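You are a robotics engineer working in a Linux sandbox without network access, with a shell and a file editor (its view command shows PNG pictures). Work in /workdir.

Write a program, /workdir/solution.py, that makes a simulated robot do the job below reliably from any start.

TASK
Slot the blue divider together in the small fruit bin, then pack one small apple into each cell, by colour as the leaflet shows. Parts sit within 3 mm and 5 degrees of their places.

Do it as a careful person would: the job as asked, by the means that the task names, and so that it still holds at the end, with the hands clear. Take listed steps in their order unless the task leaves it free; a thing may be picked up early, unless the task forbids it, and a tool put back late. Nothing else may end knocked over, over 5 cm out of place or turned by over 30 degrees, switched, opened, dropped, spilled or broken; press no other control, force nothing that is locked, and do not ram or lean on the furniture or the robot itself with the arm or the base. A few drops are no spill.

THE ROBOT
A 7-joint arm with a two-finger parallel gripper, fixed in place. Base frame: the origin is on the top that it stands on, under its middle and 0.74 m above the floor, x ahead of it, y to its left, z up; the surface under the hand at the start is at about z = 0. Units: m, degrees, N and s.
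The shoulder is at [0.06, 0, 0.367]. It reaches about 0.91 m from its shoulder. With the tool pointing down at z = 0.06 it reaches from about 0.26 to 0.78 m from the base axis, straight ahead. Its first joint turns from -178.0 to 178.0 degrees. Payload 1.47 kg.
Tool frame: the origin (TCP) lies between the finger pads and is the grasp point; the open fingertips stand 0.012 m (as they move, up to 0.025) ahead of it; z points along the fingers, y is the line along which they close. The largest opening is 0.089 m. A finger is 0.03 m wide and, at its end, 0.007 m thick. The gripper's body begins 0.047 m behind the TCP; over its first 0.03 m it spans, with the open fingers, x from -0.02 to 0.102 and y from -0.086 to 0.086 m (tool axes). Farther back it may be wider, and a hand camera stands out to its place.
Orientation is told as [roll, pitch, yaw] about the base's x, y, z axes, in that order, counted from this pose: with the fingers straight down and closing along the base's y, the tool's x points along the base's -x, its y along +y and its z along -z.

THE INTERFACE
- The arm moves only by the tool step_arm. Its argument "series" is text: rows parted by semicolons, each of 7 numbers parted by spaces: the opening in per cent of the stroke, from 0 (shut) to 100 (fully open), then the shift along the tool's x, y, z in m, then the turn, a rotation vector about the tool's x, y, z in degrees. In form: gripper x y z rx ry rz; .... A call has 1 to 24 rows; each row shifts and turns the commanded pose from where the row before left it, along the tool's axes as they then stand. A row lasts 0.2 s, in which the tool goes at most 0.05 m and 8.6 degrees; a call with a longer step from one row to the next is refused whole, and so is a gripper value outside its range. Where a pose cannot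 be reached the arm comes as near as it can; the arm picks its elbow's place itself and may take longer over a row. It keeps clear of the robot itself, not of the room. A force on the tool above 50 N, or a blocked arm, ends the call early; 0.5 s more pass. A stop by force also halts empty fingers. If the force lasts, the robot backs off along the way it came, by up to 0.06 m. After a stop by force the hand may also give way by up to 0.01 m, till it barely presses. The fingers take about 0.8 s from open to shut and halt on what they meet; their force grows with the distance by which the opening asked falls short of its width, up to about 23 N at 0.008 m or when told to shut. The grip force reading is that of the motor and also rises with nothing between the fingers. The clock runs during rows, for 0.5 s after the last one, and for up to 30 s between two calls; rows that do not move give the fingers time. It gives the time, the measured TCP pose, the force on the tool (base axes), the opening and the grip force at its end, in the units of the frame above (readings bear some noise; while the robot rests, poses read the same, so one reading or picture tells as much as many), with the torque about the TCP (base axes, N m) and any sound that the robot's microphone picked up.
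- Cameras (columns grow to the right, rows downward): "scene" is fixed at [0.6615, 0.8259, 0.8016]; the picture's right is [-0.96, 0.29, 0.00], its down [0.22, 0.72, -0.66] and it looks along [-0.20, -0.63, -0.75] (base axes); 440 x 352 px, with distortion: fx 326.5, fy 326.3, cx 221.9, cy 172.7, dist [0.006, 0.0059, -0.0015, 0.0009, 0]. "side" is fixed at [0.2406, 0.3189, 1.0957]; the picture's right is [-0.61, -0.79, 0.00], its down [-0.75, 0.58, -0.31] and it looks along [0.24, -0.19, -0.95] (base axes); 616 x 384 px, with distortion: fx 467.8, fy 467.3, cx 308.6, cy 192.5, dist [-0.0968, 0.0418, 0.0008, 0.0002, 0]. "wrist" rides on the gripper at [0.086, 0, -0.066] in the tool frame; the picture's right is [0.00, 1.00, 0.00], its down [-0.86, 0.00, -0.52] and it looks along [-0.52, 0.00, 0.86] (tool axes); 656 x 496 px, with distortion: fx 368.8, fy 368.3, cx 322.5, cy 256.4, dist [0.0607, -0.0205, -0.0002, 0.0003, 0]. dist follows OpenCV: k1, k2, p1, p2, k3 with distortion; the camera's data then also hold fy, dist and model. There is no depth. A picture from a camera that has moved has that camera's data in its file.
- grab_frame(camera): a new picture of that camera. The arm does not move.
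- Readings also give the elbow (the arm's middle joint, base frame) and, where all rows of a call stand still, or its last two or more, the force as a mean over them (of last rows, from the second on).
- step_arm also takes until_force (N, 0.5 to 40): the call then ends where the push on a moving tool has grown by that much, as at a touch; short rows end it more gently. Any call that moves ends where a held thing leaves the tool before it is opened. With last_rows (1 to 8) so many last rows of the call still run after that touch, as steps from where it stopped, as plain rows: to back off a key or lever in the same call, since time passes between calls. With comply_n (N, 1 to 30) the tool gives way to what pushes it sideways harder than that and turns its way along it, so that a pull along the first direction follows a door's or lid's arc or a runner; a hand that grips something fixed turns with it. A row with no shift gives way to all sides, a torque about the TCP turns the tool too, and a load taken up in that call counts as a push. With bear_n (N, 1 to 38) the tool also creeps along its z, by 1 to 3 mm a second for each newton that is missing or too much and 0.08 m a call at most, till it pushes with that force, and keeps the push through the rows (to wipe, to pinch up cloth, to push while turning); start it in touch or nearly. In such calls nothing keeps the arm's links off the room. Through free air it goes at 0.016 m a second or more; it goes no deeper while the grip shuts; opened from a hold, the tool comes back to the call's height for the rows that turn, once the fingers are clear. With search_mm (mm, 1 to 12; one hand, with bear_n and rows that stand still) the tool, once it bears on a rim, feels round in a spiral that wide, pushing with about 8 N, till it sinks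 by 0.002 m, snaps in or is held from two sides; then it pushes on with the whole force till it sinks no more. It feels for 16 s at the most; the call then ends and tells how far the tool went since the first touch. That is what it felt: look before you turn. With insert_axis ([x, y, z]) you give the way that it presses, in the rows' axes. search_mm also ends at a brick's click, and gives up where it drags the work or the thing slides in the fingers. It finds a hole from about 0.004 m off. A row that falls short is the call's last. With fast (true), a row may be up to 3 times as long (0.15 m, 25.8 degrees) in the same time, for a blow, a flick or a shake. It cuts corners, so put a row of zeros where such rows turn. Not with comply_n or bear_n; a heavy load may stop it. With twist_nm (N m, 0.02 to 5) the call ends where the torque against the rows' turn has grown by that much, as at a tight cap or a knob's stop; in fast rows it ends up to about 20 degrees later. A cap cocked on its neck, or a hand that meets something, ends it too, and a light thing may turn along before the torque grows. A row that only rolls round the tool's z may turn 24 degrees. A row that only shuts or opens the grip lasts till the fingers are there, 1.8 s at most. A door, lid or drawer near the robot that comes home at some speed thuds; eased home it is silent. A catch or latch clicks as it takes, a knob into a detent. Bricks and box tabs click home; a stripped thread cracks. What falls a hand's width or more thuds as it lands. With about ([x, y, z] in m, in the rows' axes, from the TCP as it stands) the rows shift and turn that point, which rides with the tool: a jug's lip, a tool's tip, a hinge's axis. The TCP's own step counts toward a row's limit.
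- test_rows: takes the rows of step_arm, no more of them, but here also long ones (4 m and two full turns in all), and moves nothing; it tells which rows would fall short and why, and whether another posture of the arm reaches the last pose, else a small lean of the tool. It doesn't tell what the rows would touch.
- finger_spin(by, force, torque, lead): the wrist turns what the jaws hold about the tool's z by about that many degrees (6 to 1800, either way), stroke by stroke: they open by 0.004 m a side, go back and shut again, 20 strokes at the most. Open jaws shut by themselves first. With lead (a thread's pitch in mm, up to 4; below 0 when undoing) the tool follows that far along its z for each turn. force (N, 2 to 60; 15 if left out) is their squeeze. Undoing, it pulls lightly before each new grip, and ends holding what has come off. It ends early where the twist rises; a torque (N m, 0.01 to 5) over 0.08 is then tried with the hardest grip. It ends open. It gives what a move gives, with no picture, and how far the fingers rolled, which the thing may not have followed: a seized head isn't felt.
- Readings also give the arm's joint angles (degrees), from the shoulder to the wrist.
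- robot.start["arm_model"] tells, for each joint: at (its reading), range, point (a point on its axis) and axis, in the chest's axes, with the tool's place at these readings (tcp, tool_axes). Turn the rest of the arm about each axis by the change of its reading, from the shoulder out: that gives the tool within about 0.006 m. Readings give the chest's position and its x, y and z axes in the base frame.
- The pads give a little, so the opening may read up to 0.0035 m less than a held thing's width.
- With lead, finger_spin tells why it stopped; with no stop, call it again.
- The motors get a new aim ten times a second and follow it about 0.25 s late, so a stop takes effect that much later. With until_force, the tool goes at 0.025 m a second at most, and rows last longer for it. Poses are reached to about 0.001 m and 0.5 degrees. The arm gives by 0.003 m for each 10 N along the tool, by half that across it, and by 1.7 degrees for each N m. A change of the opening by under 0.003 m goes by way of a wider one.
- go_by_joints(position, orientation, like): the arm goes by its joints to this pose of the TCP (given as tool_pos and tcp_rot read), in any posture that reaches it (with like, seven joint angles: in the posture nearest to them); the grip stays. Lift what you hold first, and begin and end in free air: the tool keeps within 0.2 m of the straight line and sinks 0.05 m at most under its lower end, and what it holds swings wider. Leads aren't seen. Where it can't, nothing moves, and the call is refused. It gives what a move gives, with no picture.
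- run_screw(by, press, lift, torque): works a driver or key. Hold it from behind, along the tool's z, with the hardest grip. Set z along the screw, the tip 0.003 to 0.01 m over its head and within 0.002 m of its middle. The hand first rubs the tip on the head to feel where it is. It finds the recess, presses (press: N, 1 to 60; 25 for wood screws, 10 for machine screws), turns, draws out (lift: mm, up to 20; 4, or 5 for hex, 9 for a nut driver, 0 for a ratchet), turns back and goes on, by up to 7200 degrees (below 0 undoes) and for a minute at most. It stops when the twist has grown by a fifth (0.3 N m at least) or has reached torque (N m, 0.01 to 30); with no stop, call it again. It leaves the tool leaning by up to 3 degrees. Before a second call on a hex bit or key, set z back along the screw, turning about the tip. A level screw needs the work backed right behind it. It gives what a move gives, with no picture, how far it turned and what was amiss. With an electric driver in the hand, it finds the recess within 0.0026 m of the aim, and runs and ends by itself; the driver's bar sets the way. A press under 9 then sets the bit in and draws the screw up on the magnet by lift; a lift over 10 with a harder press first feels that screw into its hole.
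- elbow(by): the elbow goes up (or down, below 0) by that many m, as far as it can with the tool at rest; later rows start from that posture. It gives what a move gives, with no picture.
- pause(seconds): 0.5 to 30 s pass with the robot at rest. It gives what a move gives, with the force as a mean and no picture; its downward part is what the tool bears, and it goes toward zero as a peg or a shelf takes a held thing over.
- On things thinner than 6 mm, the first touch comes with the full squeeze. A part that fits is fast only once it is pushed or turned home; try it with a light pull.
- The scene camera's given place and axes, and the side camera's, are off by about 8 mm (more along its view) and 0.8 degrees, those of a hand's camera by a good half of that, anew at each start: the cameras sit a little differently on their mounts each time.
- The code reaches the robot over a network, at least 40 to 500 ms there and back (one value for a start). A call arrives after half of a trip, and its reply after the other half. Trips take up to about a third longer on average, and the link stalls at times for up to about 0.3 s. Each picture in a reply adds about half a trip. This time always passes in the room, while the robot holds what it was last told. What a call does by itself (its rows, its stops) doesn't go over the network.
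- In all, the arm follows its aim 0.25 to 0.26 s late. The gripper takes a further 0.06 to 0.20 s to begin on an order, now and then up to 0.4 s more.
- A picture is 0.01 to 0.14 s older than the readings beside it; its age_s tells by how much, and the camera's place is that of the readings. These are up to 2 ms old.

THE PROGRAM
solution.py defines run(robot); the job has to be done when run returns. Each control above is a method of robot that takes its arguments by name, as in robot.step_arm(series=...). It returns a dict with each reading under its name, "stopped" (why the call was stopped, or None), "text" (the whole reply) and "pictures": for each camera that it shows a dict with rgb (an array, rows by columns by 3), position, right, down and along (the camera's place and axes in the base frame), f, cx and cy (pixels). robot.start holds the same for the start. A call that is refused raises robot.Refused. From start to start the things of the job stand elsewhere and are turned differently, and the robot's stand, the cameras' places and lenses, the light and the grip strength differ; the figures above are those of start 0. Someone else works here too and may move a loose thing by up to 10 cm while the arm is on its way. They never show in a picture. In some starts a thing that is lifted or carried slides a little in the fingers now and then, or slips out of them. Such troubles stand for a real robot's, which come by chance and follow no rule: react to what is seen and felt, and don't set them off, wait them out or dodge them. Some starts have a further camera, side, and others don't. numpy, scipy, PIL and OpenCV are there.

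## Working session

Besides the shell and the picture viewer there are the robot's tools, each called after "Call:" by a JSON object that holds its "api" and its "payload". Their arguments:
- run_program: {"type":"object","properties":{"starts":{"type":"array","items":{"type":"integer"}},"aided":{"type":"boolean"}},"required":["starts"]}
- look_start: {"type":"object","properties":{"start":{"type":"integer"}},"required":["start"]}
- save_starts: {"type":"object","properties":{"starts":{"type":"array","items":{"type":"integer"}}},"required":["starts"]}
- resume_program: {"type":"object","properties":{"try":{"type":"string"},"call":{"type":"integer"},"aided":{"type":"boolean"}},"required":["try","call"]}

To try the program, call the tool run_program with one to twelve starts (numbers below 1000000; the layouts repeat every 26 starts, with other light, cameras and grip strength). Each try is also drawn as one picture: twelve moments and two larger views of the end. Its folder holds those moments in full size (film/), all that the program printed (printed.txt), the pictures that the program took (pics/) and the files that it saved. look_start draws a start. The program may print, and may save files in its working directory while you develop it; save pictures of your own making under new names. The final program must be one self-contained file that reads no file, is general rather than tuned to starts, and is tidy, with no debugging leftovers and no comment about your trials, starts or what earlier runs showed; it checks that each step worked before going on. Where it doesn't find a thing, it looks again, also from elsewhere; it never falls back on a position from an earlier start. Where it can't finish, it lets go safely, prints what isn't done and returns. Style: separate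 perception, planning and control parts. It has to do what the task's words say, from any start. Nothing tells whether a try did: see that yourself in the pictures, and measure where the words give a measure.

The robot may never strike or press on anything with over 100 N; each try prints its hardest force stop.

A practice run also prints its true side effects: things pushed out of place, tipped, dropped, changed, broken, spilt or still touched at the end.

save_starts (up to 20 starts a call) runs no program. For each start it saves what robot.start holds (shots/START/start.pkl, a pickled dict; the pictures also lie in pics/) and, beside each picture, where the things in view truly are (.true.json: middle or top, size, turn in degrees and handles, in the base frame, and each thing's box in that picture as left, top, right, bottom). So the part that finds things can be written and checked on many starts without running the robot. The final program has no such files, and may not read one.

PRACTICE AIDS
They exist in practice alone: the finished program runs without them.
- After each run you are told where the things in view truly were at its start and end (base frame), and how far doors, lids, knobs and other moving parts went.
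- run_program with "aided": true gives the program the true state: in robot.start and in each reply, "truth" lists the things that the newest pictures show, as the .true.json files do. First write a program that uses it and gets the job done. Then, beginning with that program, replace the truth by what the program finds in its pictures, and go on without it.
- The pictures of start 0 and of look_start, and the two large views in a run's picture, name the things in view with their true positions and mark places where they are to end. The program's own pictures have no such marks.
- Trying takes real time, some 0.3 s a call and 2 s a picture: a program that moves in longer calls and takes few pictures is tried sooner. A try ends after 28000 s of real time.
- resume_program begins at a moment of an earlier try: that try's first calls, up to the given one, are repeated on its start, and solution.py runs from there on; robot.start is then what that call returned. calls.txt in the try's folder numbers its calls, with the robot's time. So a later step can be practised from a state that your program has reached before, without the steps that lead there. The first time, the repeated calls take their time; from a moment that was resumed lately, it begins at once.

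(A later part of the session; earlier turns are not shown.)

```bash
cd /workdir && wc -l src/*.py && cat src/00_head.py && cat mk.sh && cat src/90_dev.py
```

```text
   199 src/00_head.py
   597 src/10_see.py
   517 src/20_plan.py
   113 src/30_move.py
   582 src/40_job.py
    50 src/90_dev.py
  2058 total
"""Slot the divider together in the fruit bin and pack the apples as the leaflet shows.

The parts of this file: shapes of the things, perception, planning, control, the job.
Units are metres, degrees and newtons; places are in the base frame unless told otherwise.
"""
import contextlib
import functools
import itertools
from collections import namedtuple

import cv2
import numpy as np
from scipy.ndimage import map_coordinates
from scipy.optimize import least_squares, minimize
from scipy.spatial.transform import Rotation

# ======================================================================================
# Shapes of the things
# ======================================================================================

# The bin's frame: origin under its middle, x along its long sides.
BIN_OUTER = np.array([0.1438, 0.1288])    # half sizes of the rim
BIN_INNER = np.array([0.1322, 0.1172])
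BIN_RIM = 0.055
BIN_FLOOR = 0.005
GROOVES = np.array([0.044, 0.039])        # their distances from the middle
CELL_PITCH = np.array([0.0884, 0.0784])

# A strip's frame: origin in its middle, x along it, z up.
STRIP_LENGTH = {"long": 0.262, "short": 0.232}
STRIP_HEIGHT = 0.040
STRIP_THICKNESS = 0.003
STRIP_CHAMFER = (0.003, 0.005)
NOTCHES = {"long": (0.044, 1), "short": (0.039, -1)}     # from the middle; in the top or bottom edge
RACK_FLOOR = 0.010

APPLE_RADIUS = 0.027
APPLE_MIDDLE = 0.0255                     # height of an apple's middle over what it rests on
APPLE_BULGE = 0.0045                      # it is widest this far above its middle
TRAY_FLOOR = 0.004
APPLE_COLOURS = ("red", "yellow", "green")

# The leaflet's frame: origin in the middle of its foot, x to the reader's right, y away from
# the reader. Places on its sheet are (to the right, up the sheet).
LEAFLET_WIDTH, LEAFLET_SHEET, LEAFLET_DEPTH, LEAFLET_LEAN = 0.420, 0.308, 0.199, 30.7
SKETCHES = [(x, 0.196) for x in (-0.1505, -0.05, 0.05, 0.1505)] + [(-0.1505, 0.065), (0.05, 0.077)]
SKETCH_SIDES = np.array([[0.032, -0.0112], [0.0135, 0.025]])     # half sides of a sketched bin
CLOSE_UP, CLOSE_UP_HALF = np.array([-0.05, 0.0645]), np.array([0.049, 0.049])
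PLAN, PLAN_HALF = np.array([0.151, 0.071]), np.array([0.045, 0.040])   # the picture "from above"
STEP_ICONS = ((0.187, 0.2635), (-0.115, 0.132), (-0.0145, 0.132))      # the apple steps' parts

# Boxes, given by their lowest and highest corners.
PLATE = ((-0.140, -0.126, 0.068), (0.140, 0.217, 0.102))      # the arm stands on it
POLE = ((-0.130, 0.120, 0.0), (-0.035, 0.215, 1.2))
COLUMN = ((-0.010, -0.075, 0.0), (0.130, 0.075, 0.44))

LOW_THINGS = 0.060                        # all but the leaflet and the robot end below this

SIDES = np.array([-1, 1])
UP = np.array([0.0, 0.0, 1.0])
TOOL_DOWN = np.diag([-1.0, 1.0, -1.0])


class Setback(Exception):
    """A step did not work out; it may be tried again after a new look."""


class OutOfReach(Setback):
    """No pose or route was found that the arm reaches and that keeps it clear of things."""


class Unfinished(Exception):
    """A step that the job depends on could not be done."""


class Pose(namedtuple("Pose", "p R")):
    """A frame: its origin, and its axes as columns."""

    def apply(self, points):
        return np.asarray(points, float) @ self.R.T + self.p

    def local(self, points):
        return (np.asarray(points, float) - self.p) @ self.R

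    def __matmul__(self, other):
        return Pose(self.apply(other.p), self.R @ other.R)

    def inverse(self):
        return Pose(-self.p @ self.R, self.R.T)

    def shifted(self, by):
        return Pose(self.p + by, self.R)

    def at_height(self, z):
        return self.shifted((z - self.p[2]) * UP)

    @property
    def heading(self):
        return bearing(self.R[:, 0])


def turn_by(vector):
    return cv2.Rodrigues(np.radians(np.asarray(vector, float)))[0]


def turn(axis, degrees):
    return turn_by(degrees * np.eye(3)["xyz".index(axis)])


def turn_between(a, b):
    """The rotation vector, in a's axes, that takes the axes a to b."""
    return Rotation.from_matrix(a.T @ b).as_rotvec(degrees=True)


def upright(x, y, z, heading):
    return Pose(np.array([x, y, z], float), turn("z", heading))


def rolled(degrees, about=0.0):
    """A turn about the line along x at the height given."""
    return Pose(about * UP, turn("x", degrees)) @ upright(0, 0, -about, 0)


def roll_of(pose):
    """By how much the frame is turned about its x from having its y level."""
    return np.degrees(np.arctan2(pose.R[2, 1], pose.R[2, 2]))


def unit(v):
    return v / np.linalg.norm(v, axis=-1, keepdims=True)


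def bearing(v):
    return np.degrees(np.arctan2(v[1], v[0]))


def wrap(degrees):
    return (degrees + 180.0) % 360.0 - 180.0


def level_distance(a, b):
    return float(np.linalg.norm((a - b)[:2]))


def turned_like(pose, other):
    """The pose, or the same turned half round, whichever heads more like the other."""
    return pose @ upright(0, 0, 0, 180 * (abs(wrap(pose.heading - other.heading)) > 90))


def grid(*axes):
    return np.array(list(itertools.product(*axes)), float)


def box_distance(points, box):
    low, high = np.array(box)
    over = np.maximum(low - points, points - high)
    return np.linalg.norm(np.maximum(over, 0), axis=-1) + np.minimum(over.max(-1), 0)


def bin_corners():
    rim = grid(BIN_OUTER[0] * SIDES, BIN_OUTER[1] * SIDES, [BIN_RIM])
    return np.vstack([rim, rim * [0.98, 0.98, 0.0]])


def strip_corners(kind):
    x, z, (dx, dz) = STRIP_LENGTH[kind] / 2, STRIP_HEIGHT / 2, STRIP_CHAMFER
    faces = [-STRIP_THICKNESS / 2, STRIP_THICKNESS / 2]
    return np.vstack([grid([-x, x], faces, [dz - z, z - dz]), grid([dx - x, x - dx], faces, [-z, z])])


def strip_face(kind):
    """Points all over a strip."""
    return grid(STRIP_LENGTH[kind] * np.linspace(-0.5, 0.5, 45), [0], STRIP_HEIGHT * np.linspace(-0.5, 0.5, 5))


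def bin_walls():
    """Points all over the inner and outer faces of the bin's walls."""
    along, heights = np.linspace(-1, 1, 45), np.linspace(BIN_FLOOR, BIN_RIM, 6)
    square = np.vstack([grid(along, SIDES, heights), grid(SIDES, along, heights)])
    return np.vstack([square * [*half, 1] for half in (BIN_INNER, BIN_OUTER)])


def on_sheet(places):
    """Places on the leaflet's sheet as points in the leaflet's frame."""
    lean = np.radians(LEAFLET_LEAN)
    return np.asarray(places, float) @ np.array([[1, 0, 0], [0, np.sin(lean), np.cos(lean)]])


Slot = namedtuple("Slot", "kind pose")    # where a strip belongs, in the bin's frame
SLOTS = ([Slot("long", upright(0, y, BIN_FLOOR + STRIP_HEIGHT / 2, 0)) for y in GROOVES[1] * SIDES]
         + [Slot("short", upright(x, 0, BIN_FLOOR + STRIP_HEIGHT / 2, 90)) for x in GROOVES[0] * SIDES])
CELLS = list(itertools.product((-1, 0, 1), repeat=2))


def cell_middle(cell):
    """Where the middle of a cell's apple belongs, in the bin's frame."""
    return np.append(CELL_PITCH * cell, BIN_FLOOR + APPLE_MIDDLE)


#!/bin/bash
cd /workdir; cat src/[0-8]*.py src/90_dev.py > solution.py; python3 -m py_compile solution.py


# ---- development hooks (not part of the final file) ----
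np.set_printoptions(precision=4, suppress=True, linewidth=200)
_log = open("log.txt", "w")
_state = {"calls": 0, "t": 0}


def note(*a):
    print("[%d %.0fs]" % (_state["calls"], _state["t"]), *a, file=_log, flush=True)


def _truth_offset(p):
    d = [p - t["centre"] for t in _state.get("truth", []) if t["name"] == "small apple"]
    return 1000 * min(d, key=np.linalg.norm) if d else None


class _Spy:
    def __init__(self, robot):
        self._r = robot; self.start = robot.start; self.Refused = robot.Refused; self._last = robot.start

    def __getattr__(self, name):
        f = getattr(self._r, name)

        def call(**kw):
            r = f(**kw); _state["calls"] += 1
            if "tool_pos" in r:
                self._last = r; _state["t"] = r["time"]
                if r["stopped"] and "as much as was asked" not in r["stopped"]: note("  STOP", r["stopped"][:150])
                extra = [l for l in r["text"].split("\n") if "sound" in l or "short" in l or "hear" in l]
                if extra: note("  TEXT", extra)
            if "truth" in r: _state["truth"] = r["truth"]
            if name == "grab_frame" and "truth" in r and self._last["gripper_width"] < 0.06:
                P = Pose(np.array(self._last["tool_pos"]), Rotation.from_euler("xyz", self._last["tcp_rot"], degrees=True).as_matrix() @ TOOL_DOWN)
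                for t in r["truth"]:
                    if ("apple" in t["name"] or "divider" in t["name"]) and np.linalg.norm(P.local(t["centre"])) < 0.04:
                        note("  truth in hand", P.local(t["centre"]), "tilt", t["tilt"])
            return r
        return call


_run = run


def run(robot):
    import traceback
    try:
        _run(_Spy(robot))
    except Exception:
        note(traceback.format_exc()); print("CRASH", traceback.format_exc()[-600:])
```

```bash
cd /workdir && sed -n 1,480p src/10_see.py
```

```text
# ======================================================================================
# Perception
# ======================================================================================

DBG = []  # DEV
Strip = namedtuple("Strip", "kind pose stray", defaults=[False])   # stray: not standing in the rack
Apple = namedtuple("Apple", "colour middle outline")   # outline: level offsets from the middle


def colour_mask(rgb, colour):
    r, g, b = np.moveaxis(np.asarray(rgb, np.float32) + 1.0, -1, 0)
    if colour == "orange":
        return (g > 0.40 * r) & (g < 0.77 * r + 25 * (r > 250)) & (b < 0.62 * g) & (b < 0.45 * r) & (r > 60)
    if colour == "red":
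        return (g < 0.52 * r) & (b > 0.62 * g) & (b < 0.6 * r) & (r > 45)
    if colour == "yellow":
        return (g > 0.75 * r + 22 * (r > 250)) & (g < 1.12 * r) & (b < 0.57 * g) & (r > 75)
    if colour == "green":
        return (g > 1.12 * r) & (b < 0.6 * g) & (g > 55)
    if colour == "blue":
        deep = (b > 1.9 * r) & (b > 1.45 * g) & (b > 40)
        return deep | ((b > 1.25 * r) & (b > 1.25 * g) & (g > 0.96 * r) & (b > 125))
    if colour == "bluish":
        return ((b > 1.3 * r + 3) & (b > 1.3 * g + 3)) | colour_mask(rgb, "blue")
    raise ValueError(colour)


class View:
    """A picture with its camera. A mount is the camera's error: a shift and a turn in its axes."""

    def __init__(self, picture, mount=None):
        self.rgb = np.asarray(picture["rgb"], np.float32)
        self.smooth = cv2.GaussianBlur(self.rgb, (0, 0), 0.8)
        self.size = np.array(self.rgb.shape[1::-1])
        self.focal = np.array([picture["f"], picture.get("fy", picture["f"])], float)
        self.centre = np.array([picture["cx"], picture["cy"]], float)
        self.distortion = np.array(picture.get("dist", np.zeros(5)), float)
        axes = np.column_stack([picture["right"], picture["down"], picture["along"]])
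        self.told = Pose(np.array(picture["position"], float), Rotation.from_matrix(axes).as_matrix())
        self.set_mount(np.zeros(6) if mount is None else mount)
        self._masks = {}

    def set_mount(self, mount):
        self.camera = self.told @ Pose(mount[:3], turn_by(mount[3:]))

    def mask(self, colour):
        if colour not in self._masks:
            self._masks[colour] = colour_mask(self.smooth, colour)
        return self._masks[colour]

    def project(self, points):
        seen = self.camera.local(points)
        x, y = np.moveaxis(np.clip(seen[..., :2] / np.maximum(seen[..., 2:], 1e-4), -1.5, 1.5), -1, 0)
        k1, k2, p1, p2, k3 = self.distortion
        rr = x * x + y * y
        gain = 1 + rr * (k1 + rr * (k2 + rr * k3))
        bent = [x * gain + 2 * p1 * x * y + p2 * (rr + 2 * x * x),
                y * gain + 2 * p2 * x * y + p1 * (rr + 2 * y * y)]
        return np.stack(bent, -1) * self.focal + self.centre

    def rays(self, pixels):
        flat = (np.asarray(pixels, float).reshape(-1, 1, 2) - self.centre) / self.focal
        straight = cv2.undistortPoints(flat, np.eye(3), self.distortion)[:, 0]
        return unit(np.column_stack([straight, np.ones(len(straight))])) @ self.camera.R.T

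    def on_level(self, pixels, z):
        """Where the pixels' rays meet the height z; far away for rays that never do."""
        rays = self.rays(pixels)
        return self.camera.p + rays * ((z - self.camera.p[2]) / np.minimum(rays[:, 2:], -1e-3))

    def inside(self, pixels, margin=0):
        return ((pixels >= margin) & (pixels <= self.size - 1 - margin)).all(-1)

    def in_the_open(self, pixels):
        """Whether the pixels keep off the picture's border and off the robot's plate."""
        gaps = [box_distance(self.on_level(pixels, z), PLATE) for z in np.linspace(PLATE[0][2], PLATE[1][2], 5)]
        return self.inside(pixels, 2) & (np.min(gaps, axis=0) > 0.012)

    def pixels_per_metre(self, point):
        return self.focal[0] / max(self.camera.local(point)[2], 1e-3)

    def share(self, colour, points):
        """The share of the points in view that show the colour; None if most are out of view."""
        pixels = self.project(points)
        seen = self.inside(pixels)
        return float(sample(self.mask(colour), pixels[seen]).mean()) if seen.mean() > 0.5 else None


def sample(image, pixels):
    return map_coordinates(np.asarray(image, np.float32), [pixels[..., 1], pixels[..., 0]],
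                           order=1, mode="nearest")


def blobs(mask, least_area):
    """The pixels of each connected patch of the mask, largest first."""
    _, labels, stats, _ = cv2.connectedComponentsWithStats(mask.astype(np.uint8))
    areas = stats[1:, cv2.CC_STAT_AREA]
    return [np.argwhere(labels == i + 1)[:, ::-1].astype(float)
            for i in np.argsort(-areas) if areas[i] >= least_area]


def find_edges(view, channel, pixels, normals, reach, least_step):
    """Where the channel falls most steeply along each normal, and whether that is a clear edge."""
    offsets = np.arange(-reach - 1, reach + 1.01, 0.25)
    lines = pixels[:, None] + offsets[None, :, None] * normals[:, None]
    profile = sample(channel, lines)
    fall = profile[:, :-8] - profile[:, 8:]
    best = fall.argmax(1)
    rows = np.arange(len(best))
    near = np.abs(np.arange(fall.shape[1]) - best[:, None]) <= 6
    weight = np.maximum(fall - 0.6 * fall[rows, best][:, None], 0) * near + 1e-9
    offset = (weight * offsets[4:-4]).sum(1) / weight.sum(1)
    clear = (view.inside(lines, 1).all(1) & (fall[rows, best] > least_step)
             & (best > 0) & (best < fall.shape[1] - 1))
    return pixels + offset[:, None] * normals, clear


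def main_axis(points):
    return np.linalg.svd(points - points.mean(0), full_matrices=False)[2][0]


class Outline:
    """The convex outline of a patch of pixels, to be compared with that of a convex shape."""

    ACROSS = [18, 54]             # the directions that are square to the patch's length

    def __init__(self, view, pixels, grow=0.5):
        self.view = view
        along, angles = main_axis(pixels), np.arange(72) * np.pi / 36
        self.directions = np.outer(np.cos(angles), along) + np.outer(np.sin(angles), [-along[1], along[0]])
        extent = pixels @ self.directions.T
        self.extent = extent.max(0) + grow
        self.extremes = pixels[extent.argmax(0)]
        self.known = view.in_the_open(self.extremes)

    def errors(self, corners):
        """By how many pixels the shape reaches past the patch, in each direction."""
        over = (self.view.project(corners) @ self.directions.T).max(0) - self.extent
        return np.where(self.known, over, np.minimum(over, 0))


# ---- the bin -------------------------------------------------------------------------

def spot_bin(view):
    """The bin's rough pose from its orange outline, or None."""
    mask = cv2.morphologyEx(view.mask("orange").astype(np.uint8), cv2.MORPH_OPEN, np.ones((3, 3)))
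    divider = view.mask("blue") | view.mask("red") | view.mask("yellow") | view.mask("green")
    filled = cv2.morphologyEx(mask, cv2.MORPH_CLOSE, np.ones((15, 15))).astype(bool)
    best = None
    for pixels in blobs(mask.astype(bool) | (filled & divider), 600)[:2]:
        outline = Outline(view, pixels)
        middle = view.on_level(pixels.mean(0), BIN_RIM)[0]
        scale = view.pixels_per_metre(middle)
        for heading in range(0, 180, 30):
            fit = least_squares(
                lambda v: outline.errors(upright(v[0], v[1], 0, v[2]).apply(bin_corners())) / scale,
                [middle[0], middle[1], heading], loss="cauchy", f_scale=0.004, x_scale=[0.01, 0.01, 5])
            if np.median(np.abs(fit.fun)) < 0.012 and (best is None or fit.cost < best.cost):
                best = fit
    return None if best is None else upright(best.x[0], best.x[1], 0, best.x[2])


def align_on_bin(view, bin_pose):
    """The mount of a fixed camera that puts the bin, whose pose is known, where the view shows it."""
    seen = spot_bin(view)
    if seen is None:
        return np.zeros(6)
    pixels = view.project(turned_like(seen, bin_pose).apply(bin_corners()))

    def errors(mount):
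        view.set_mount(mount)
        off = view.project(bin_pose.apply(bin_corners())) - pixels
        return np.append(off.ravel() / 2, mount / ([0.01] * 3 + [0.8] * 3))

    return least_squares(errors, np.zeros(6), x_scale=[0.01] * 3 + [0.8] * 3).x


def rim_edges(view, pose, reach):
    """The rim's edges that face the camera cleanly, found near where the pose puts them.

    Gives the points in the bin's frame, the axis that each one's edge fixes, the pixels found,
    the edges' normals in the picture, and how many points were looked for.
    """
    eye = pose.local(view.camera.p)
    r, g, b = np.moveaxis(view.rgb, -1, 0)
    kinds = [(BIN_OUTER, BIN_RIM - 0.0003, r - b, 0.0, 25), (BIN_INNER, BIN_RIM + 0.0003, -g, 0.03, 15)]
    found, sought, lit = [], 0, view.smooth[..., 0] > 70
    for (half, z, channel, inset, step), axis, side in itertools.product(kinds[:2 if reach <= 4 else 1], (0, 1), (-1, 1)):
        if side * eye[axis] > half[axis] - inset:
            continue
        points = np.full((40, 3), z)
        points[:, axis] = side * half[axis]
        points[:, 1 - axis] = np.linspace(-0.9, 0.9, 40) * half[1 - axis]
        pixels = view.project(pose.apply(points))
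        along = unit(view.project(pose.apply(points + 0.001 * np.eye(3)[1 - axis])) - pixels + 1e-9)
        outward = view.project(pose.apply(points + 0.001 * side * np.eye(3)[axis])) - pixels
        normals = unit(outward - (outward * along).sum(1, keepdims=True) * along + 1e-9)
        edges, clear = find_edges(view, channel, pixels, normals, reach, step)
        clear &= sample(view.mask("orange"), edges - 2.5 * normals) > 0.5
        sought += (view.inside(pixels, 8) & (sample(lit, pixels) > 0.5)).sum()
        found.append((points[clear], np.full(clear.sum(), axis), edges[clear], normals[clear]))
    return [np.concatenate(part) for part in zip(*found)] + [sought]


def rim_errors(view, pose, edges):
    points, _, pixels, normals, _ = edges
    return ((view.project(pose.apply(points)) - pixels) * normals).sum(1)


def rim_is_matched(view, pose, edges):
    good = np.abs(rim_errors(view, pose, edges)) < 1.0
    return good.sum() > 0.55 * edges[4] and min((good & (edges[1] == axis)).sum() for axis in (0, 1)) >= 12


def bin_is_there(view, pose):
    """Whether what the view shows of the rim is where the pose puts it."""
    edges = rim_edges(view, pose, 4)
    good = np.abs(rim_errors(view, pose, edges)) < 2.5
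    return good.sum() >= max(12, 0.3 * edges[4])


def fit_bin(view, guess):
    """The bin's exact pose from a guess that is a few millimetres off at most, or None."""
    v = np.array([guess.p[0], guess.p[1], guess.heading])

    def pose_of(v):
        return upright(v[0], v[1], guess.p[2], v[2])

    for reach in (12, 6, 3, 3):
        edges = rim_edges(view, pose_of(v), reach)
        start = v
        v = least_squares(lambda v: np.append(rim_errors(view, pose_of(v), edges), (v - start) / [0.01, 0.01, 4]),
                          v, loss="cauchy", f_scale=reach / 6, x_scale=[0.001, 0.001, 0.4]).x
    return pose_of(v) if rim_is_matched(view, pose_of(v), edges) else None


def calibrate_on_bin(views, guess):
    """The bin's pose and the hand camera's mount from several views of the bin, or None."""
    v = np.array([guess.p[0], guess.p[1], 0.0, guess.heading, 0, 0, 0, 0, 0, 0])
    spread = np.array([1, 1, 0.0002, 100] + [0.005] * 3 + [0.6] * 3)
    prior = v.copy()

    def mounted(v):
        for view in views:
            view.set_mount(v[4:])
        return upright(*v[:4])

    def errors(v):
        pose = mounted(v)
        return np.concatenate([rim_errors(view, pose, e) for view, e in zip(views, edges)] + [(v - prior) / spread])

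    for reach in (24, 14, 8, 3, 3):
        pose = mounted(v)
        edges = [rim_edges(view, pose, reach) for view in views]
        v = least_squares(errors, v, loss="cauchy", f_scale=reach / 6,
                          x_scale=[0.001] * 3 + [0.3] + [0.001] * 3 + [0.2] * 3).x
    pose = mounted(v)
    if all(rim_is_matched(view, pose, e) for view, e in zip(views, edges)):
        return pose, v[4:]
    return None


# ---- the leaflet ---------------------------------------------------------------------

def saturation(rgb):
    return 1 - (rgb.min(-1) + 8) / (rgb.max(-1) + 8)


def sheet_samples():
    """Points of the leaflet that are printed in colour, and points close by them that are blank."""
    square = np.array([place for place in grid(*[[-1, -0.5, 0, 0.5, 1]] * 2) if np.abs(place).max() == 1])
    pictures = ([(middle, SKETCH_SIDES) for middle in SKETCHES]
                + [(CLOSE_UP, np.diag(CLOSE_UP_HALF)), (PLAN, np.diag(PLAN_HALF))])
    printed = np.vstack([middle + size * square @ sides for middle, sides in pictures for size in (0.45, 0.88)])
    near = np.vstack([middle + 1.14 * square @ sides for middle, sides in pictures])
    margins = np.vstack([grid([-0.204, 0.204], np.linspace(0.02, 0.29, 10)),
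                         grid(np.linspace(-0.19, 0.19, 14), [0.146, 0.243]), grid(np.linspace(0.08, 0.19, 5), [0.29])])
    return on_sheet(printed), on_sheet(np.vstack([near, margins]))


class LeafletMatch:
    """How much places (x, y, heading) look like the leaflet: colour in its pictures, paper between."""

    def __init__(self, view):
        self.view = view
        colourful = np.clip((saturation(view.smooth) - 0.18) / 0.2, 0, 1)
        paper = (1 - colourful) * (view.smooth.max(-1) > 70)
        self.parts = list(zip(sheet_samples(), (colourful, paper)))

    def scores(self, places, every=1):
        c, s = np.cos(np.radians(places[:, 2:])), np.sin(np.radians(places[:, 2:]))
        score = 1.0
        for points, image in self.parts:
            x, y, z = points[::every].T
            world = np.stack([places[:, :1] + c * x - s * y, places[:, 1:2] + s * x + c * y, z + 0 * c], -1)
            pixels = self.view.project(world)
            score = score * np.where(self.view.inside(pixels), sample(image, pixels), 0.4).mean(1)
        return score


def spot_leaflet(view, around, reach):
    """The leaflet's pose within reach of a point, facing the robot's side, or None."""
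    match = LeafletMatch(view)
    steps = np.arange(-reach, reach + 0.001, 0.025)
    places = grid(around[0] + steps, around[1] + steps, np.arange(-180, 180, 10))
    facing = wrap(places[:, 2] + 90 - bearing(places.T))
    places = places[(np.abs(facing) < 70) & (np.hypot(places[:, 0], places[:, 1]) > 0.3)]
    if len(places) == 0:
        return None
    scores = np.concatenate([match.scores(part, 5) for part in np.array_split(places, 1 + len(places) // 1000)])
    scale = np.array([0.01, 0.01, 3.0])
    fits = [minimize(lambda v: -match.scores((v * scale)[None])[0], place / scale, method="Nelder-Mead",
                     options={"initial_simplex": place / scale + np.vstack([np.zeros(3), np.eye(3)]), "xatol": 0.02})
            for place in places[np.argsort(-scores)[:8]]]
    best = min(fits, key=lambda fit: fit.fun)
    x, y, heading = best.x * scale
    return upright(x, y, 0, heading) if -best.fun > 0.36 else None


def sheet_colour(view, leaflet, place, radius):
    """The apple colour that is printed at a place on the leaflet, or None."""
    points = leaflet.apply(on_sheet(place + radius * grid(*[np.linspace(-0.7, 0.7, 5)] * 2)))
    shares = {colour: view.share(colour, points) or 0.0 for colour in APPLE_COLOURS}
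    colour = max(shares, key=shares.get)
    return colour if shares[colour] > 0.5 else None


def read_leaflet(view, leaflet):
    """The colour for each (column, row) of the picture "from above" and the colours' order; or None."""
    pitch = CELL_PITCH * PLAN_HALF / BIN_OUTER
    plan = {cell: sheet_colour(view, leaflet, PLAN + pitch * cell, 0.005) for cell in CELLS}
    if None in plan.values():
        return None
    icons = [sheet_colour(view, leaflet, np.array(place), 0.007) for place in STEP_ICONS]
    return plan, list(dict.fromkeys([colour for colour in icons if colour] + list(APPLE_COLOURS)))


def behind_leaflet(view, leaflet, point):
    """Whether the leaflet's sheet is what the view shows in the point's direction."""
    right, up = on_sheet(np.eye(2))
    axes = np.array([right, up, np.cross(right, up)])
    eye, end = leaflet.local([view.camera.p, point]) @ axes.T
    if eye[2] * end[2] >= 0:
        return False
    x, y, _ = eye + (end - eye) * eye[2] / (eye[2] - end[2])
    return abs(x) < LEAFLET_WIDTH / 2 and 0 < y < LEAFLET_SHEET


# ---- the strips ----------------------------------------------------------------------

def spot_colour(view, colour, z, keep):
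    """The middle of the largest gathering of a colour at the height z among the points kept."""
    pixels = np.argwhere(view.mask(colour))[:, ::-1]
    pixels = pixels[::max(1, len(pixels) // 1500)]
    if len(pixels) < 20:
        return None
    points = view.on_level(pixels, z)
    points = points[keep(points)]
    if len(points) < 20:
        return None
    near = np.linalg.norm(points[:, None] - points[None], axis=-1) < 0.16
    return points[near[near.sum(1).argmax()]].mean(0)


def blue_outline(view, pixels, covered=None):
    """A blue patch's outline, its border found to a part of a pixel."""
    patch = np.zeros(view.rgb.shape[:2], np.uint8)
    patch[pixels[:, 1].astype(int), pixels[:, 0].astype(int)] = 1
    border = np.vstack(cv2.findContours(patch, cv2.RETR_EXTERNAL, cv2.CHAIN_APPROX_NONE)[0])[:, 0].astype(float)
    soft = cv2.GaussianBlur(patch.astype(np.float32), (0, 0), 1.5)
    normals = -unit(np.column_stack([sample(np.gradient(soft, axis=a), border) for a in (1, 0)]) + 1e-9)
    edges, clear = find_edges(view, view.rgb[..., 2] - view.rgb[..., 0], border, normals, 2.5, 20)
    outline = Outline(view, np.where(clear[:, None], edges, border), grow=0.0)
    outline.known[Outline.ACROSS] = True
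    if covered is not None:
        outline.known &= sample(cv2.dilate(covered, np.ones((7, 7))), outline.extremes) == 0
    return outline


def blue_patches(view, mask):
    """The mask's patches that are blue at their core. A strip's shaded faces are only bluish."""
    closed = cv2.morphologyEx(mask.astype(np.uint8), cv2.MORPH_CLOSE, np.ones((5, 5)))
    return [pixels for pixels in blobs(closed, 200) if sample(view.mask("blue"), pixels).mean() > 0.4]


def notch_contrast(view, strip):
    """By what share the blue is weaker where the strip's notches should be than beside them."""
    x, edge = NOTCHES[strip.kind]
    along = (x * SIDES[:, None] + np.linspace(-0.009, 0.009, 19)).ravel()
    pixels = view.project(strip.pose.apply(grid(along, [0], edge * np.array([0.016, 0.0175, 0.019]))))
    blue = sample(view.rgb[..., 2] - view.rgb[..., 0], pixels).reshape(2, 19, 3).mean(-1)
    beside = np.minimum(blue[:, :3].mean(1), blue[:, -3:].mean(1))
    return float(np.mean([1 - row[5:14].min() / level for row, level in zip(blue, beside) if level > 15] or 0))


def fit_strip(outlines, kind, pose_of, guesses, scales):
    """The strip that fits the outlines best, with its pose given by some numbers; and its errors."""
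    def errors(v):
        pose = pose_of(v)
        return np.concatenate([outline.errors(pose.apply(strip_corners(kind))) / outline.view.pixels_per_metre(pose.p)
                               for outline in outlines])

    fit = min((least_squares(lambda v: np.append(errors(v), 3e-5 * (v - guess) / scales), guess, loss="soft_l1",
                             f_scale=0.0005, x_scale=scales) for guess in guesses), key=lambda fit: fit.cost)
    return Strip(kind, pose_of(fit.x)), np.abs(errors(fit.x))


def find_standing_strips(view, floor):
    """The strips that stand apart on their edges at the height floor. One end may be hidden."""
    def pose_of(v):
        return upright(v[0], v[1], floor + STRIP_HEIGHT / 2, v[2]) @ rolled(v[3], -STRIP_HEIGHT / 2)

    strips = []
    for pixels in blue_patches(view, view.mask("bluish")):
        points = view.on_level(pixels[::3], floor + 0.75 * STRIP_HEIGHT)
        along = main_axis(points)
        if not 0.14 < np.ptp(points @ along) < 0.33 or not view.inside(pixels, 2).all():
            continue
        outlines = [blue_outline(view, pixels)]
        guesses = [np.array([*points.mean(0)[:2], bearing(along), lean]) for lean in (-6, 6)]
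        long, short = (fit_strip(outlines, kind, pose_of, guesses, [0.001, 0.001, 0.5, 2]) for kind in ("long", "short"))
        if outlines[0].known.all():
            strip, errors = min(long, short, key=lambda fit: fit[1].max())
        else:
            strip, errors = long if notch_contrast(view, long[0]) > 0.15 else short
        DBG.append((strip, errors.max(), notch_contrast(view, long[0]), outlines[0].known.all()))  # DEV
        _, aside, above = strip.pose.local(view.camera.p)
        if errors.max() < 0.003 and abs(roll_of(strip.pose)) < 20 and abs(aside) < 0.6 * above:
            strips.append(strip)
    return strips


def stray_outline(view, known, keep):
    """The outline of the blue that the known strips do not account for, among the points kept; or None."""
    covered = np.zeros(view.rgb.shape[:2], np.uint8)
    for strip in known:
        pixels = view.project(strip.pose.apply(strip_face(strip.kind)[:, None] * 1.03 + grid([0], 0.006 * SIDES, [0])))
        cv2.fillConvexPoly(covered, cv2.convexHull(np.round(pixels.reshape(-1, 2)).astype(np.int32)), 1)
    patches = [pixels for pixels in blue_patches(view, view.mask("bluish") > covered)
               if keep(view.on_level(pixels.mean(0), BIN_RIM / 2)).all()]
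    if not patches:
        return None
    return blue_outline(view, np.vstack([pixels for pixels in patches if len(pixels) > 0.12 * len(patches[0])]), covered)


def stray_place(outline):
    """The rough middle and heading of the strip that an outline may show."""
    ends = outline.view.on_level(outline.extremes, BIN_RIM / 2)
    along = main_axis(ends)
    return upright(*(ends[(ends @ along).argmin()] + ends[(ends @ along).argmax()]) / 2, bearing(along))


def fit_stray_strip(outlines, kind):
    """The strip, in any pose, that the outlines from several views show; or None.

    Its frame is so chosen that its top edge leans or lies towards -y.
    """
    def pose_of(v):
        return Pose(v[:3], turn("z", v[3]) @ turn("y", v[4]) @ turn("x", v[5]))

    rough = stray_place(outlines[0])
    guesses = [np.array([*rough.p, rough.heading, 0, roll]) for roll in (30, 90, 150)]
    strip, errors = fit_strip(outlines, kind, pose_of, guesses, [0.001, 0.001, 0.002, 0.5, 1, 3])
    note("  stray fit", kind, strip.pose.p, round(strip.pose.heading, 1), "pitch", round(-57.3 * strip.pose.R[2, 0], 1), "roll", round(roll_of(strip.pose), 1), np.percentile(errors, [50, 80, 100]) * 1000)
    if np.percentile(errors, 80) > 0.002:
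        return None
    pose = max((strip.pose @ rolled(over) for over in (0, 180)),
               key=lambda pose: sum(notch_contrast(outline.view, Strip(kind, pose)) for outline in outlines))
    return Strip(kind, pose @ upright(0, 0, 0, 180 * (roll_of(pose) < 0)), True)


def strip_is_there(view, strip):
    """Whether a close view shows the strip's top edge where it is thought to be."""
    side = np.sign(strip.pose.local(view.camera.p)[0])
    shares = [view.share("blue", strip.pose.apply(grid(side * np.linspace(0, 0.075, 30), [y], [STRIP_HEIGHT / 2]))) or 0.0
              for y in (0, -0.005, 0.005)]
    return shares[0] > 0.8 and min(shares[1:]) < 0.3


def slot_is_filled(view, bin_pose, slot):
```

```bash
cd /workdir && sed -n 480,600p src/10_see.py; cat src/30_move.py
```

```text
def slot_is_filled(view, bin_pose, slot):
    """Whether a strip's top edge shows, blue against the orange, all along the slot."""
    half = STRIP_LENGTH[slot.kind] / 2 - 0.006
    along = np.concatenate([np.linspace(a, b, 20) for a, b in ((-half, -0.06), (-0.03, 0.03), (0.06, half))])
    pixels = view.project((bin_pose @ slot.pose).apply(grid(along, np.linspace(-0.002, 0.002, 5), [STRIP_HEIGHT / 2])))
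    blue = (sample(view.rgb[..., 2] - view.rgb[..., 0], pixels) > 0).reshape(3, 20, 5).any(-1)
    return blue.mean(1).min() > 0.7


# ---- the apples ----------------------------------------------------------------------

def chroma(rgb):
    logs = np.log(rgb + 12.0)
    return np.stack([logs[..., 0] - logs[..., 1], logs[..., 1] - logs[..., 2]], -1)


def cone(axis, half_angle, count=72):
    """Rays round an axis, and for each the way outward."""
    first = unit(np.cross(axis, [0.3, 0.9, 0.1]))
    angles = np.linspace(0, 2 * np.pi, count, endpoint=False)[:, None]
    outward = np.cos(angles) * first + np.sin(angles) * np.cross(axis, first)
    return np.cos(half_angle) * axis + np.sin(half_angle) * outward, outward


def fit_ball(view, colour, middle):
    """The cone of rays that grazes an apple near middle: axis, half angle and rays; or None."""
    eye = view.camera.p
    axis = unit(middle - eye)
    half_angle = np.arcsin(min(APPLE_RADIUS / np.linalg.norm(middle - eye), 0.9))
    core = view.project(eye + np.vstack([cone(axis, half_angle * f, 24)[0] for f in (0.4, 0.6, 0.75)]))
    core = core[view.inside(core) & (sample(view.mask(colour), core) > 0.5)]
    if len(core) < 20:
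        return None
    tones = chroma(view.smooth)
    own = np.median([sample(tones[..., k], core) for k in (0, 1)], axis=1)
    likeness = -np.minimum(np.linalg.norm((tones - own) * [1.5, 1.0], axis=-1), 0.7)
    for share in (0.35, 0.15, 0.1):
        rays, outward = cone(axis, half_angle)
        pixels = view.project(eye + rays)
        normals = unit(view.project(eye + rays + 0.002 * outward) - pixels + 1e-9)
        reach = max(2.0, round(share * half_angle * view.focal[0]))
        edges, clear = find_edges(view, likeness, pixels, normals, reach, 0.05)
        clear &= sample(view.mask(colour), edges - normals * max(2.0, 0.04 * half_angle * view.focal[0])) > 0.5
        if clear.sum() < 24:
            return None
        rays = view.rays(edges[clear])
        fit = least_squares(lambda v: np.arccos(np.clip(rays @ unit(axis + v[:2] @ outward[[0, 18]]), -1, 1)) - v[2],
                            [0, 0, half_angle], loss="cauchy", f_scale=0.05 * half_angle)
        axis, half_angle = unit(axis + fit.x[:2] @ outward[[0, 18]]), fit.x[2]
    rays = rays[np.abs(fit.fun) < 0.12 * half_angle]
    return (axis, half_angle, rays) if len(rays) >= 24 else None


def measure_apple(view, colour, guess):
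    """The apple of that colour near the guess, taken to be at the guess's height; or None."""
    ball = fit_ball(view, colour, guess + APPLE_BULGE * UP)
    if ball is None:
        return None
    axis, half_angle, rays = ball
    distance = (guess[2] + APPLE_BULGE - view.camera.p[2]) / min(axis[2], -1e-3)
    if not 0.8 < distance * np.sin(half_angle) / APPLE_RADIUS < 1.25:
        return None
    middle = view.camera.p + distance * axis - APPLE_BULGE * UP
    grazed = view.camera.p + rays * distance * np.cos(half_angle)
    return Apple(colour, middle, (grazed - middle)[:, :2])


def apple_is_there(view, apple):
    seen = measure_apple(view, apple.colour, apple.middle)
    note("  there?", seen and (seen.middle - apple.middle) * 1000)
    return seen is not None and level_distance(seen.middle, apple.middle) < 0.007


def cell_is_empty(view, bin_pose, cell):
    disc = bin_pose.apply(cell_middle(cell) + 0.015 * grid(*[np.linspace(-1, 1, 7)] * 2, [0.5]))
    shares = [view.share(colour, disc) for colour in APPLE_COLOURS]
    return None not in shares and max(shares) < 0.4


def find_apples(view, z):
    """Round patches of an apple's colour and size, taken to have their middles at the height z."""
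    apples = []
    for colour in APPLE_COLOURS:
        mask = view.mask(colour).astype(np.uint8)
        solid = np.zeros_like(mask)
        contours, family = cv2.findContours(mask, cv2.RETR_CCOMP, cv2.CHAIN_APPROX_SIMPLE)
        for contour, (_, _, _, parent) in zip(contours, family[0] if contours else []):
            if parent >= 0 and cv2.contourArea(contour) < 0.15 * cv2.contourArea(contours[parent]):
                cv2.drawContours(solid, [contour], -1, 1, -1)
        depth = cv2.distanceTransform(np.pad(mask | solid, 1), cv2.DIST_L2, 5)[1:-1, 1:-1]
        peaks = np.argwhere((depth >= 3) & (depth >= cv2.dilate(depth, np.ones((7, 7)))))
        taken = []
        for row, column in sorted(peaks.tolist(), key=lambda peak: -depth[peak[0], peak[1]]):
            guess = view.on_level([column, row], z + APPLE_BULGE)[0] - APPLE_BULGE * UP
            radius = APPLE_RADIUS * view.pixels_per_metre(guess)
            if (np.hypot(*guess[:2]) > 1.1 or not 0.55 < depth[row, column] / radius < 1.3
                    or any(np.linalg.norm(guess - other) < 1.4 * APPLE_RADIUS for other in taken)):
                continue
            apple = measure_apple(view, colour, guess)
            if apple is not None and stands_out(view, apple):
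                taken.append(apple.middle)
                apples.append(apple)
    return apples


def stands_out(view, apple):
    """Whether the apple's disc is of its colour and lies on the table, the tray or the bin."""
    eye = view.camera.p
    axis, angle = unit(apple.middle + APPLE_BULGE * UP - eye), APPLE_RADIUS / np.linalg.norm(apple.middle - eye)
    disc = eye + np.vstack([cone(axis, angle * f, 24)[0] for f in (0.45, 0.75)])
    ring = view.project(eye + cone(axis, angle * 1.35, 36)[0])
    ring = ring[view.inside(ring)]
    if (view.share(apple.colour, disc) or 0.0) < 0.7 or len(ring) < 12:
        return False
    r, g, _ = np.moveaxis(view.smooth, -1, 0)
    return sample(view.mask(apple.colour), ring).mean() < 0.45 and sample(g > 0.97 * r, ring).mean() < 0.6


# ======================================================================================
# Control
# ======================================================================================

class Arm:
    """Moves the tool through poses.

    Rows count from the pose that was last commanded, and the arm follows that pose only to within
    a dead band. So the commanded pose is tracked, and drawn gently towards the measured one.
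    """

    DEAD_BAND = np.array([0.0006] * 3 + [0.3] * 3)

    def __init__(self, robot):
        self.robot = robot
        self.opening = OPEN
        self.take(robot.start)

    def take(self, reply, aim=None):
        axes = Rotation.from_euler("xyz", reply["tcp_rot"], degrees=True).as_matrix()
        self.pose = Pose(np.array(reply["tool_pos"], float), axes @ TOOL_DOWN)
        self.joints = np.array(reply["joint angles"], float)
        self.wrench = np.array([reply["ft_force"], reply["torque"]], float)
        self.width = reply["gripper_width"]
        self.stopped = reply.get("stopped")
        if aim is None or self.stopped:
            self.aim = self.pose
        else:
            error = self.error_from(aim)
            change = error - 0.7 * np.clip(error, -self.DEAD_BAND, self.DEAD_BAND)
            self.aim = aim @ Pose(change[:3], turn_by(change[3:]))

    def error_from(self, goal):
        return np.append(goal.local(self.pose.p), turn_between(goal.R, self.pose.R))

    def send(self, poses, **stops):
        """Runs through the poses; false if the robot stopped early."""
        for first in range(0, len(poses), 24):
            rows, last = [], self.aim
            for pose in poses[first:first + 24]:
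                row = [100 * min(self.opening / OPEN, 1), *last.local(pose.p), *turn_between(last.R, pose.R)]
                rows.append(" ".join("%.5f" % number for number in row))
                last = pose
            self.take(self.robot.step_arm(series=";".join(rows), **stops), last)
            if self.stopped:
                return False
        return True

    def path(self, *legs):
        """The poses of straight moves, each given as (goal, length of a row)."""
        poses = [self.aim]
        for goal, step in legs:
            start = poses[-1]
            rotation = turn_between(start.R, goal.R)
            count = int(np.ceil(max(np.linalg.norm(goal.p - start.p) / step, np.linalg.norm(rotation) / 7.5, 1)))
            poses += [Pose(start.p + (goal.p - start.p) * k / count, start.R @ turn_by(rotation * k / count))
                      for k in range(1, count + 1)]
        return poses[1:]

    def follow(self, poses):
        if not self.send(poses + poses[-1:]):
            raise Setback("the arm stopped: %s" % self.stopped)

    def move(self, goal, step=0.04):
        self.follow(self.path((goal, step)))

    def rise(self, by, step=0.02):
        self.move(self.aim.shifted(by * UP), step)

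    def settle(self, goal):
        """Moves to the goal and corrects what is left over beyond the dead band."""
        for _ in range(3):
            self.move(goal, 0.025)
            if (np.abs(self.error_from(goal)) < 1.2 * self.DEAD_BAND).all():
                return
        if (np.abs(self.error_from(goal)) > 5 * self.DEAD_BAND).any():
            raise Setback("the arm fell short of its goal")

    def probe(self, goal, force):
        """Moves gently to the goal and rests there, so that the wrench is a mean; true if it was stopped."""
        poses = self.path((goal, 0.002))
        return not self.send(poses + poses[-1:] * 4, until_force=force)

    def feel(self, force, *legs):
        """Makes the straight moves till something pushes back with the force; true if it did.

        A touch counts once it is felt twice at the same place.
        """
        poses, touch = self.path(*legs), None
        while not self.send(poses, until_force=force):
            if touch is not None and np.linalg.norm(self.pose.p - touch) < 0.002:
                return True
            touch = self.pose.p
            passed = np.argmin([np.linalg.norm(pose.p - touch) for pose in poses])
            poses = poses[min(passed + 1, len(poses) - 1):]
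        return False

    def grip(self, opening):
        self.opening = opening
        self.send([self.aim] * 2)

    def take_posture(self, goal, joints):
        """Goes to the goal by the joints, into the posture nearest to those given."""
        angles = Rotation.from_matrix(goal.R @ TOOL_DOWN).as_euler("xyz", degrees=True)
        try:
            self.take(self.robot.go_by_joints(position=goal.p.tolist(), orientation=angles.tolist(), like=joints.tolist()))
        except self.robot.Refused:
            self.move(goal)

    def picture(self, camera):
        return self.robot.grab_frame(camera=camera)["pictures"][camera]
```

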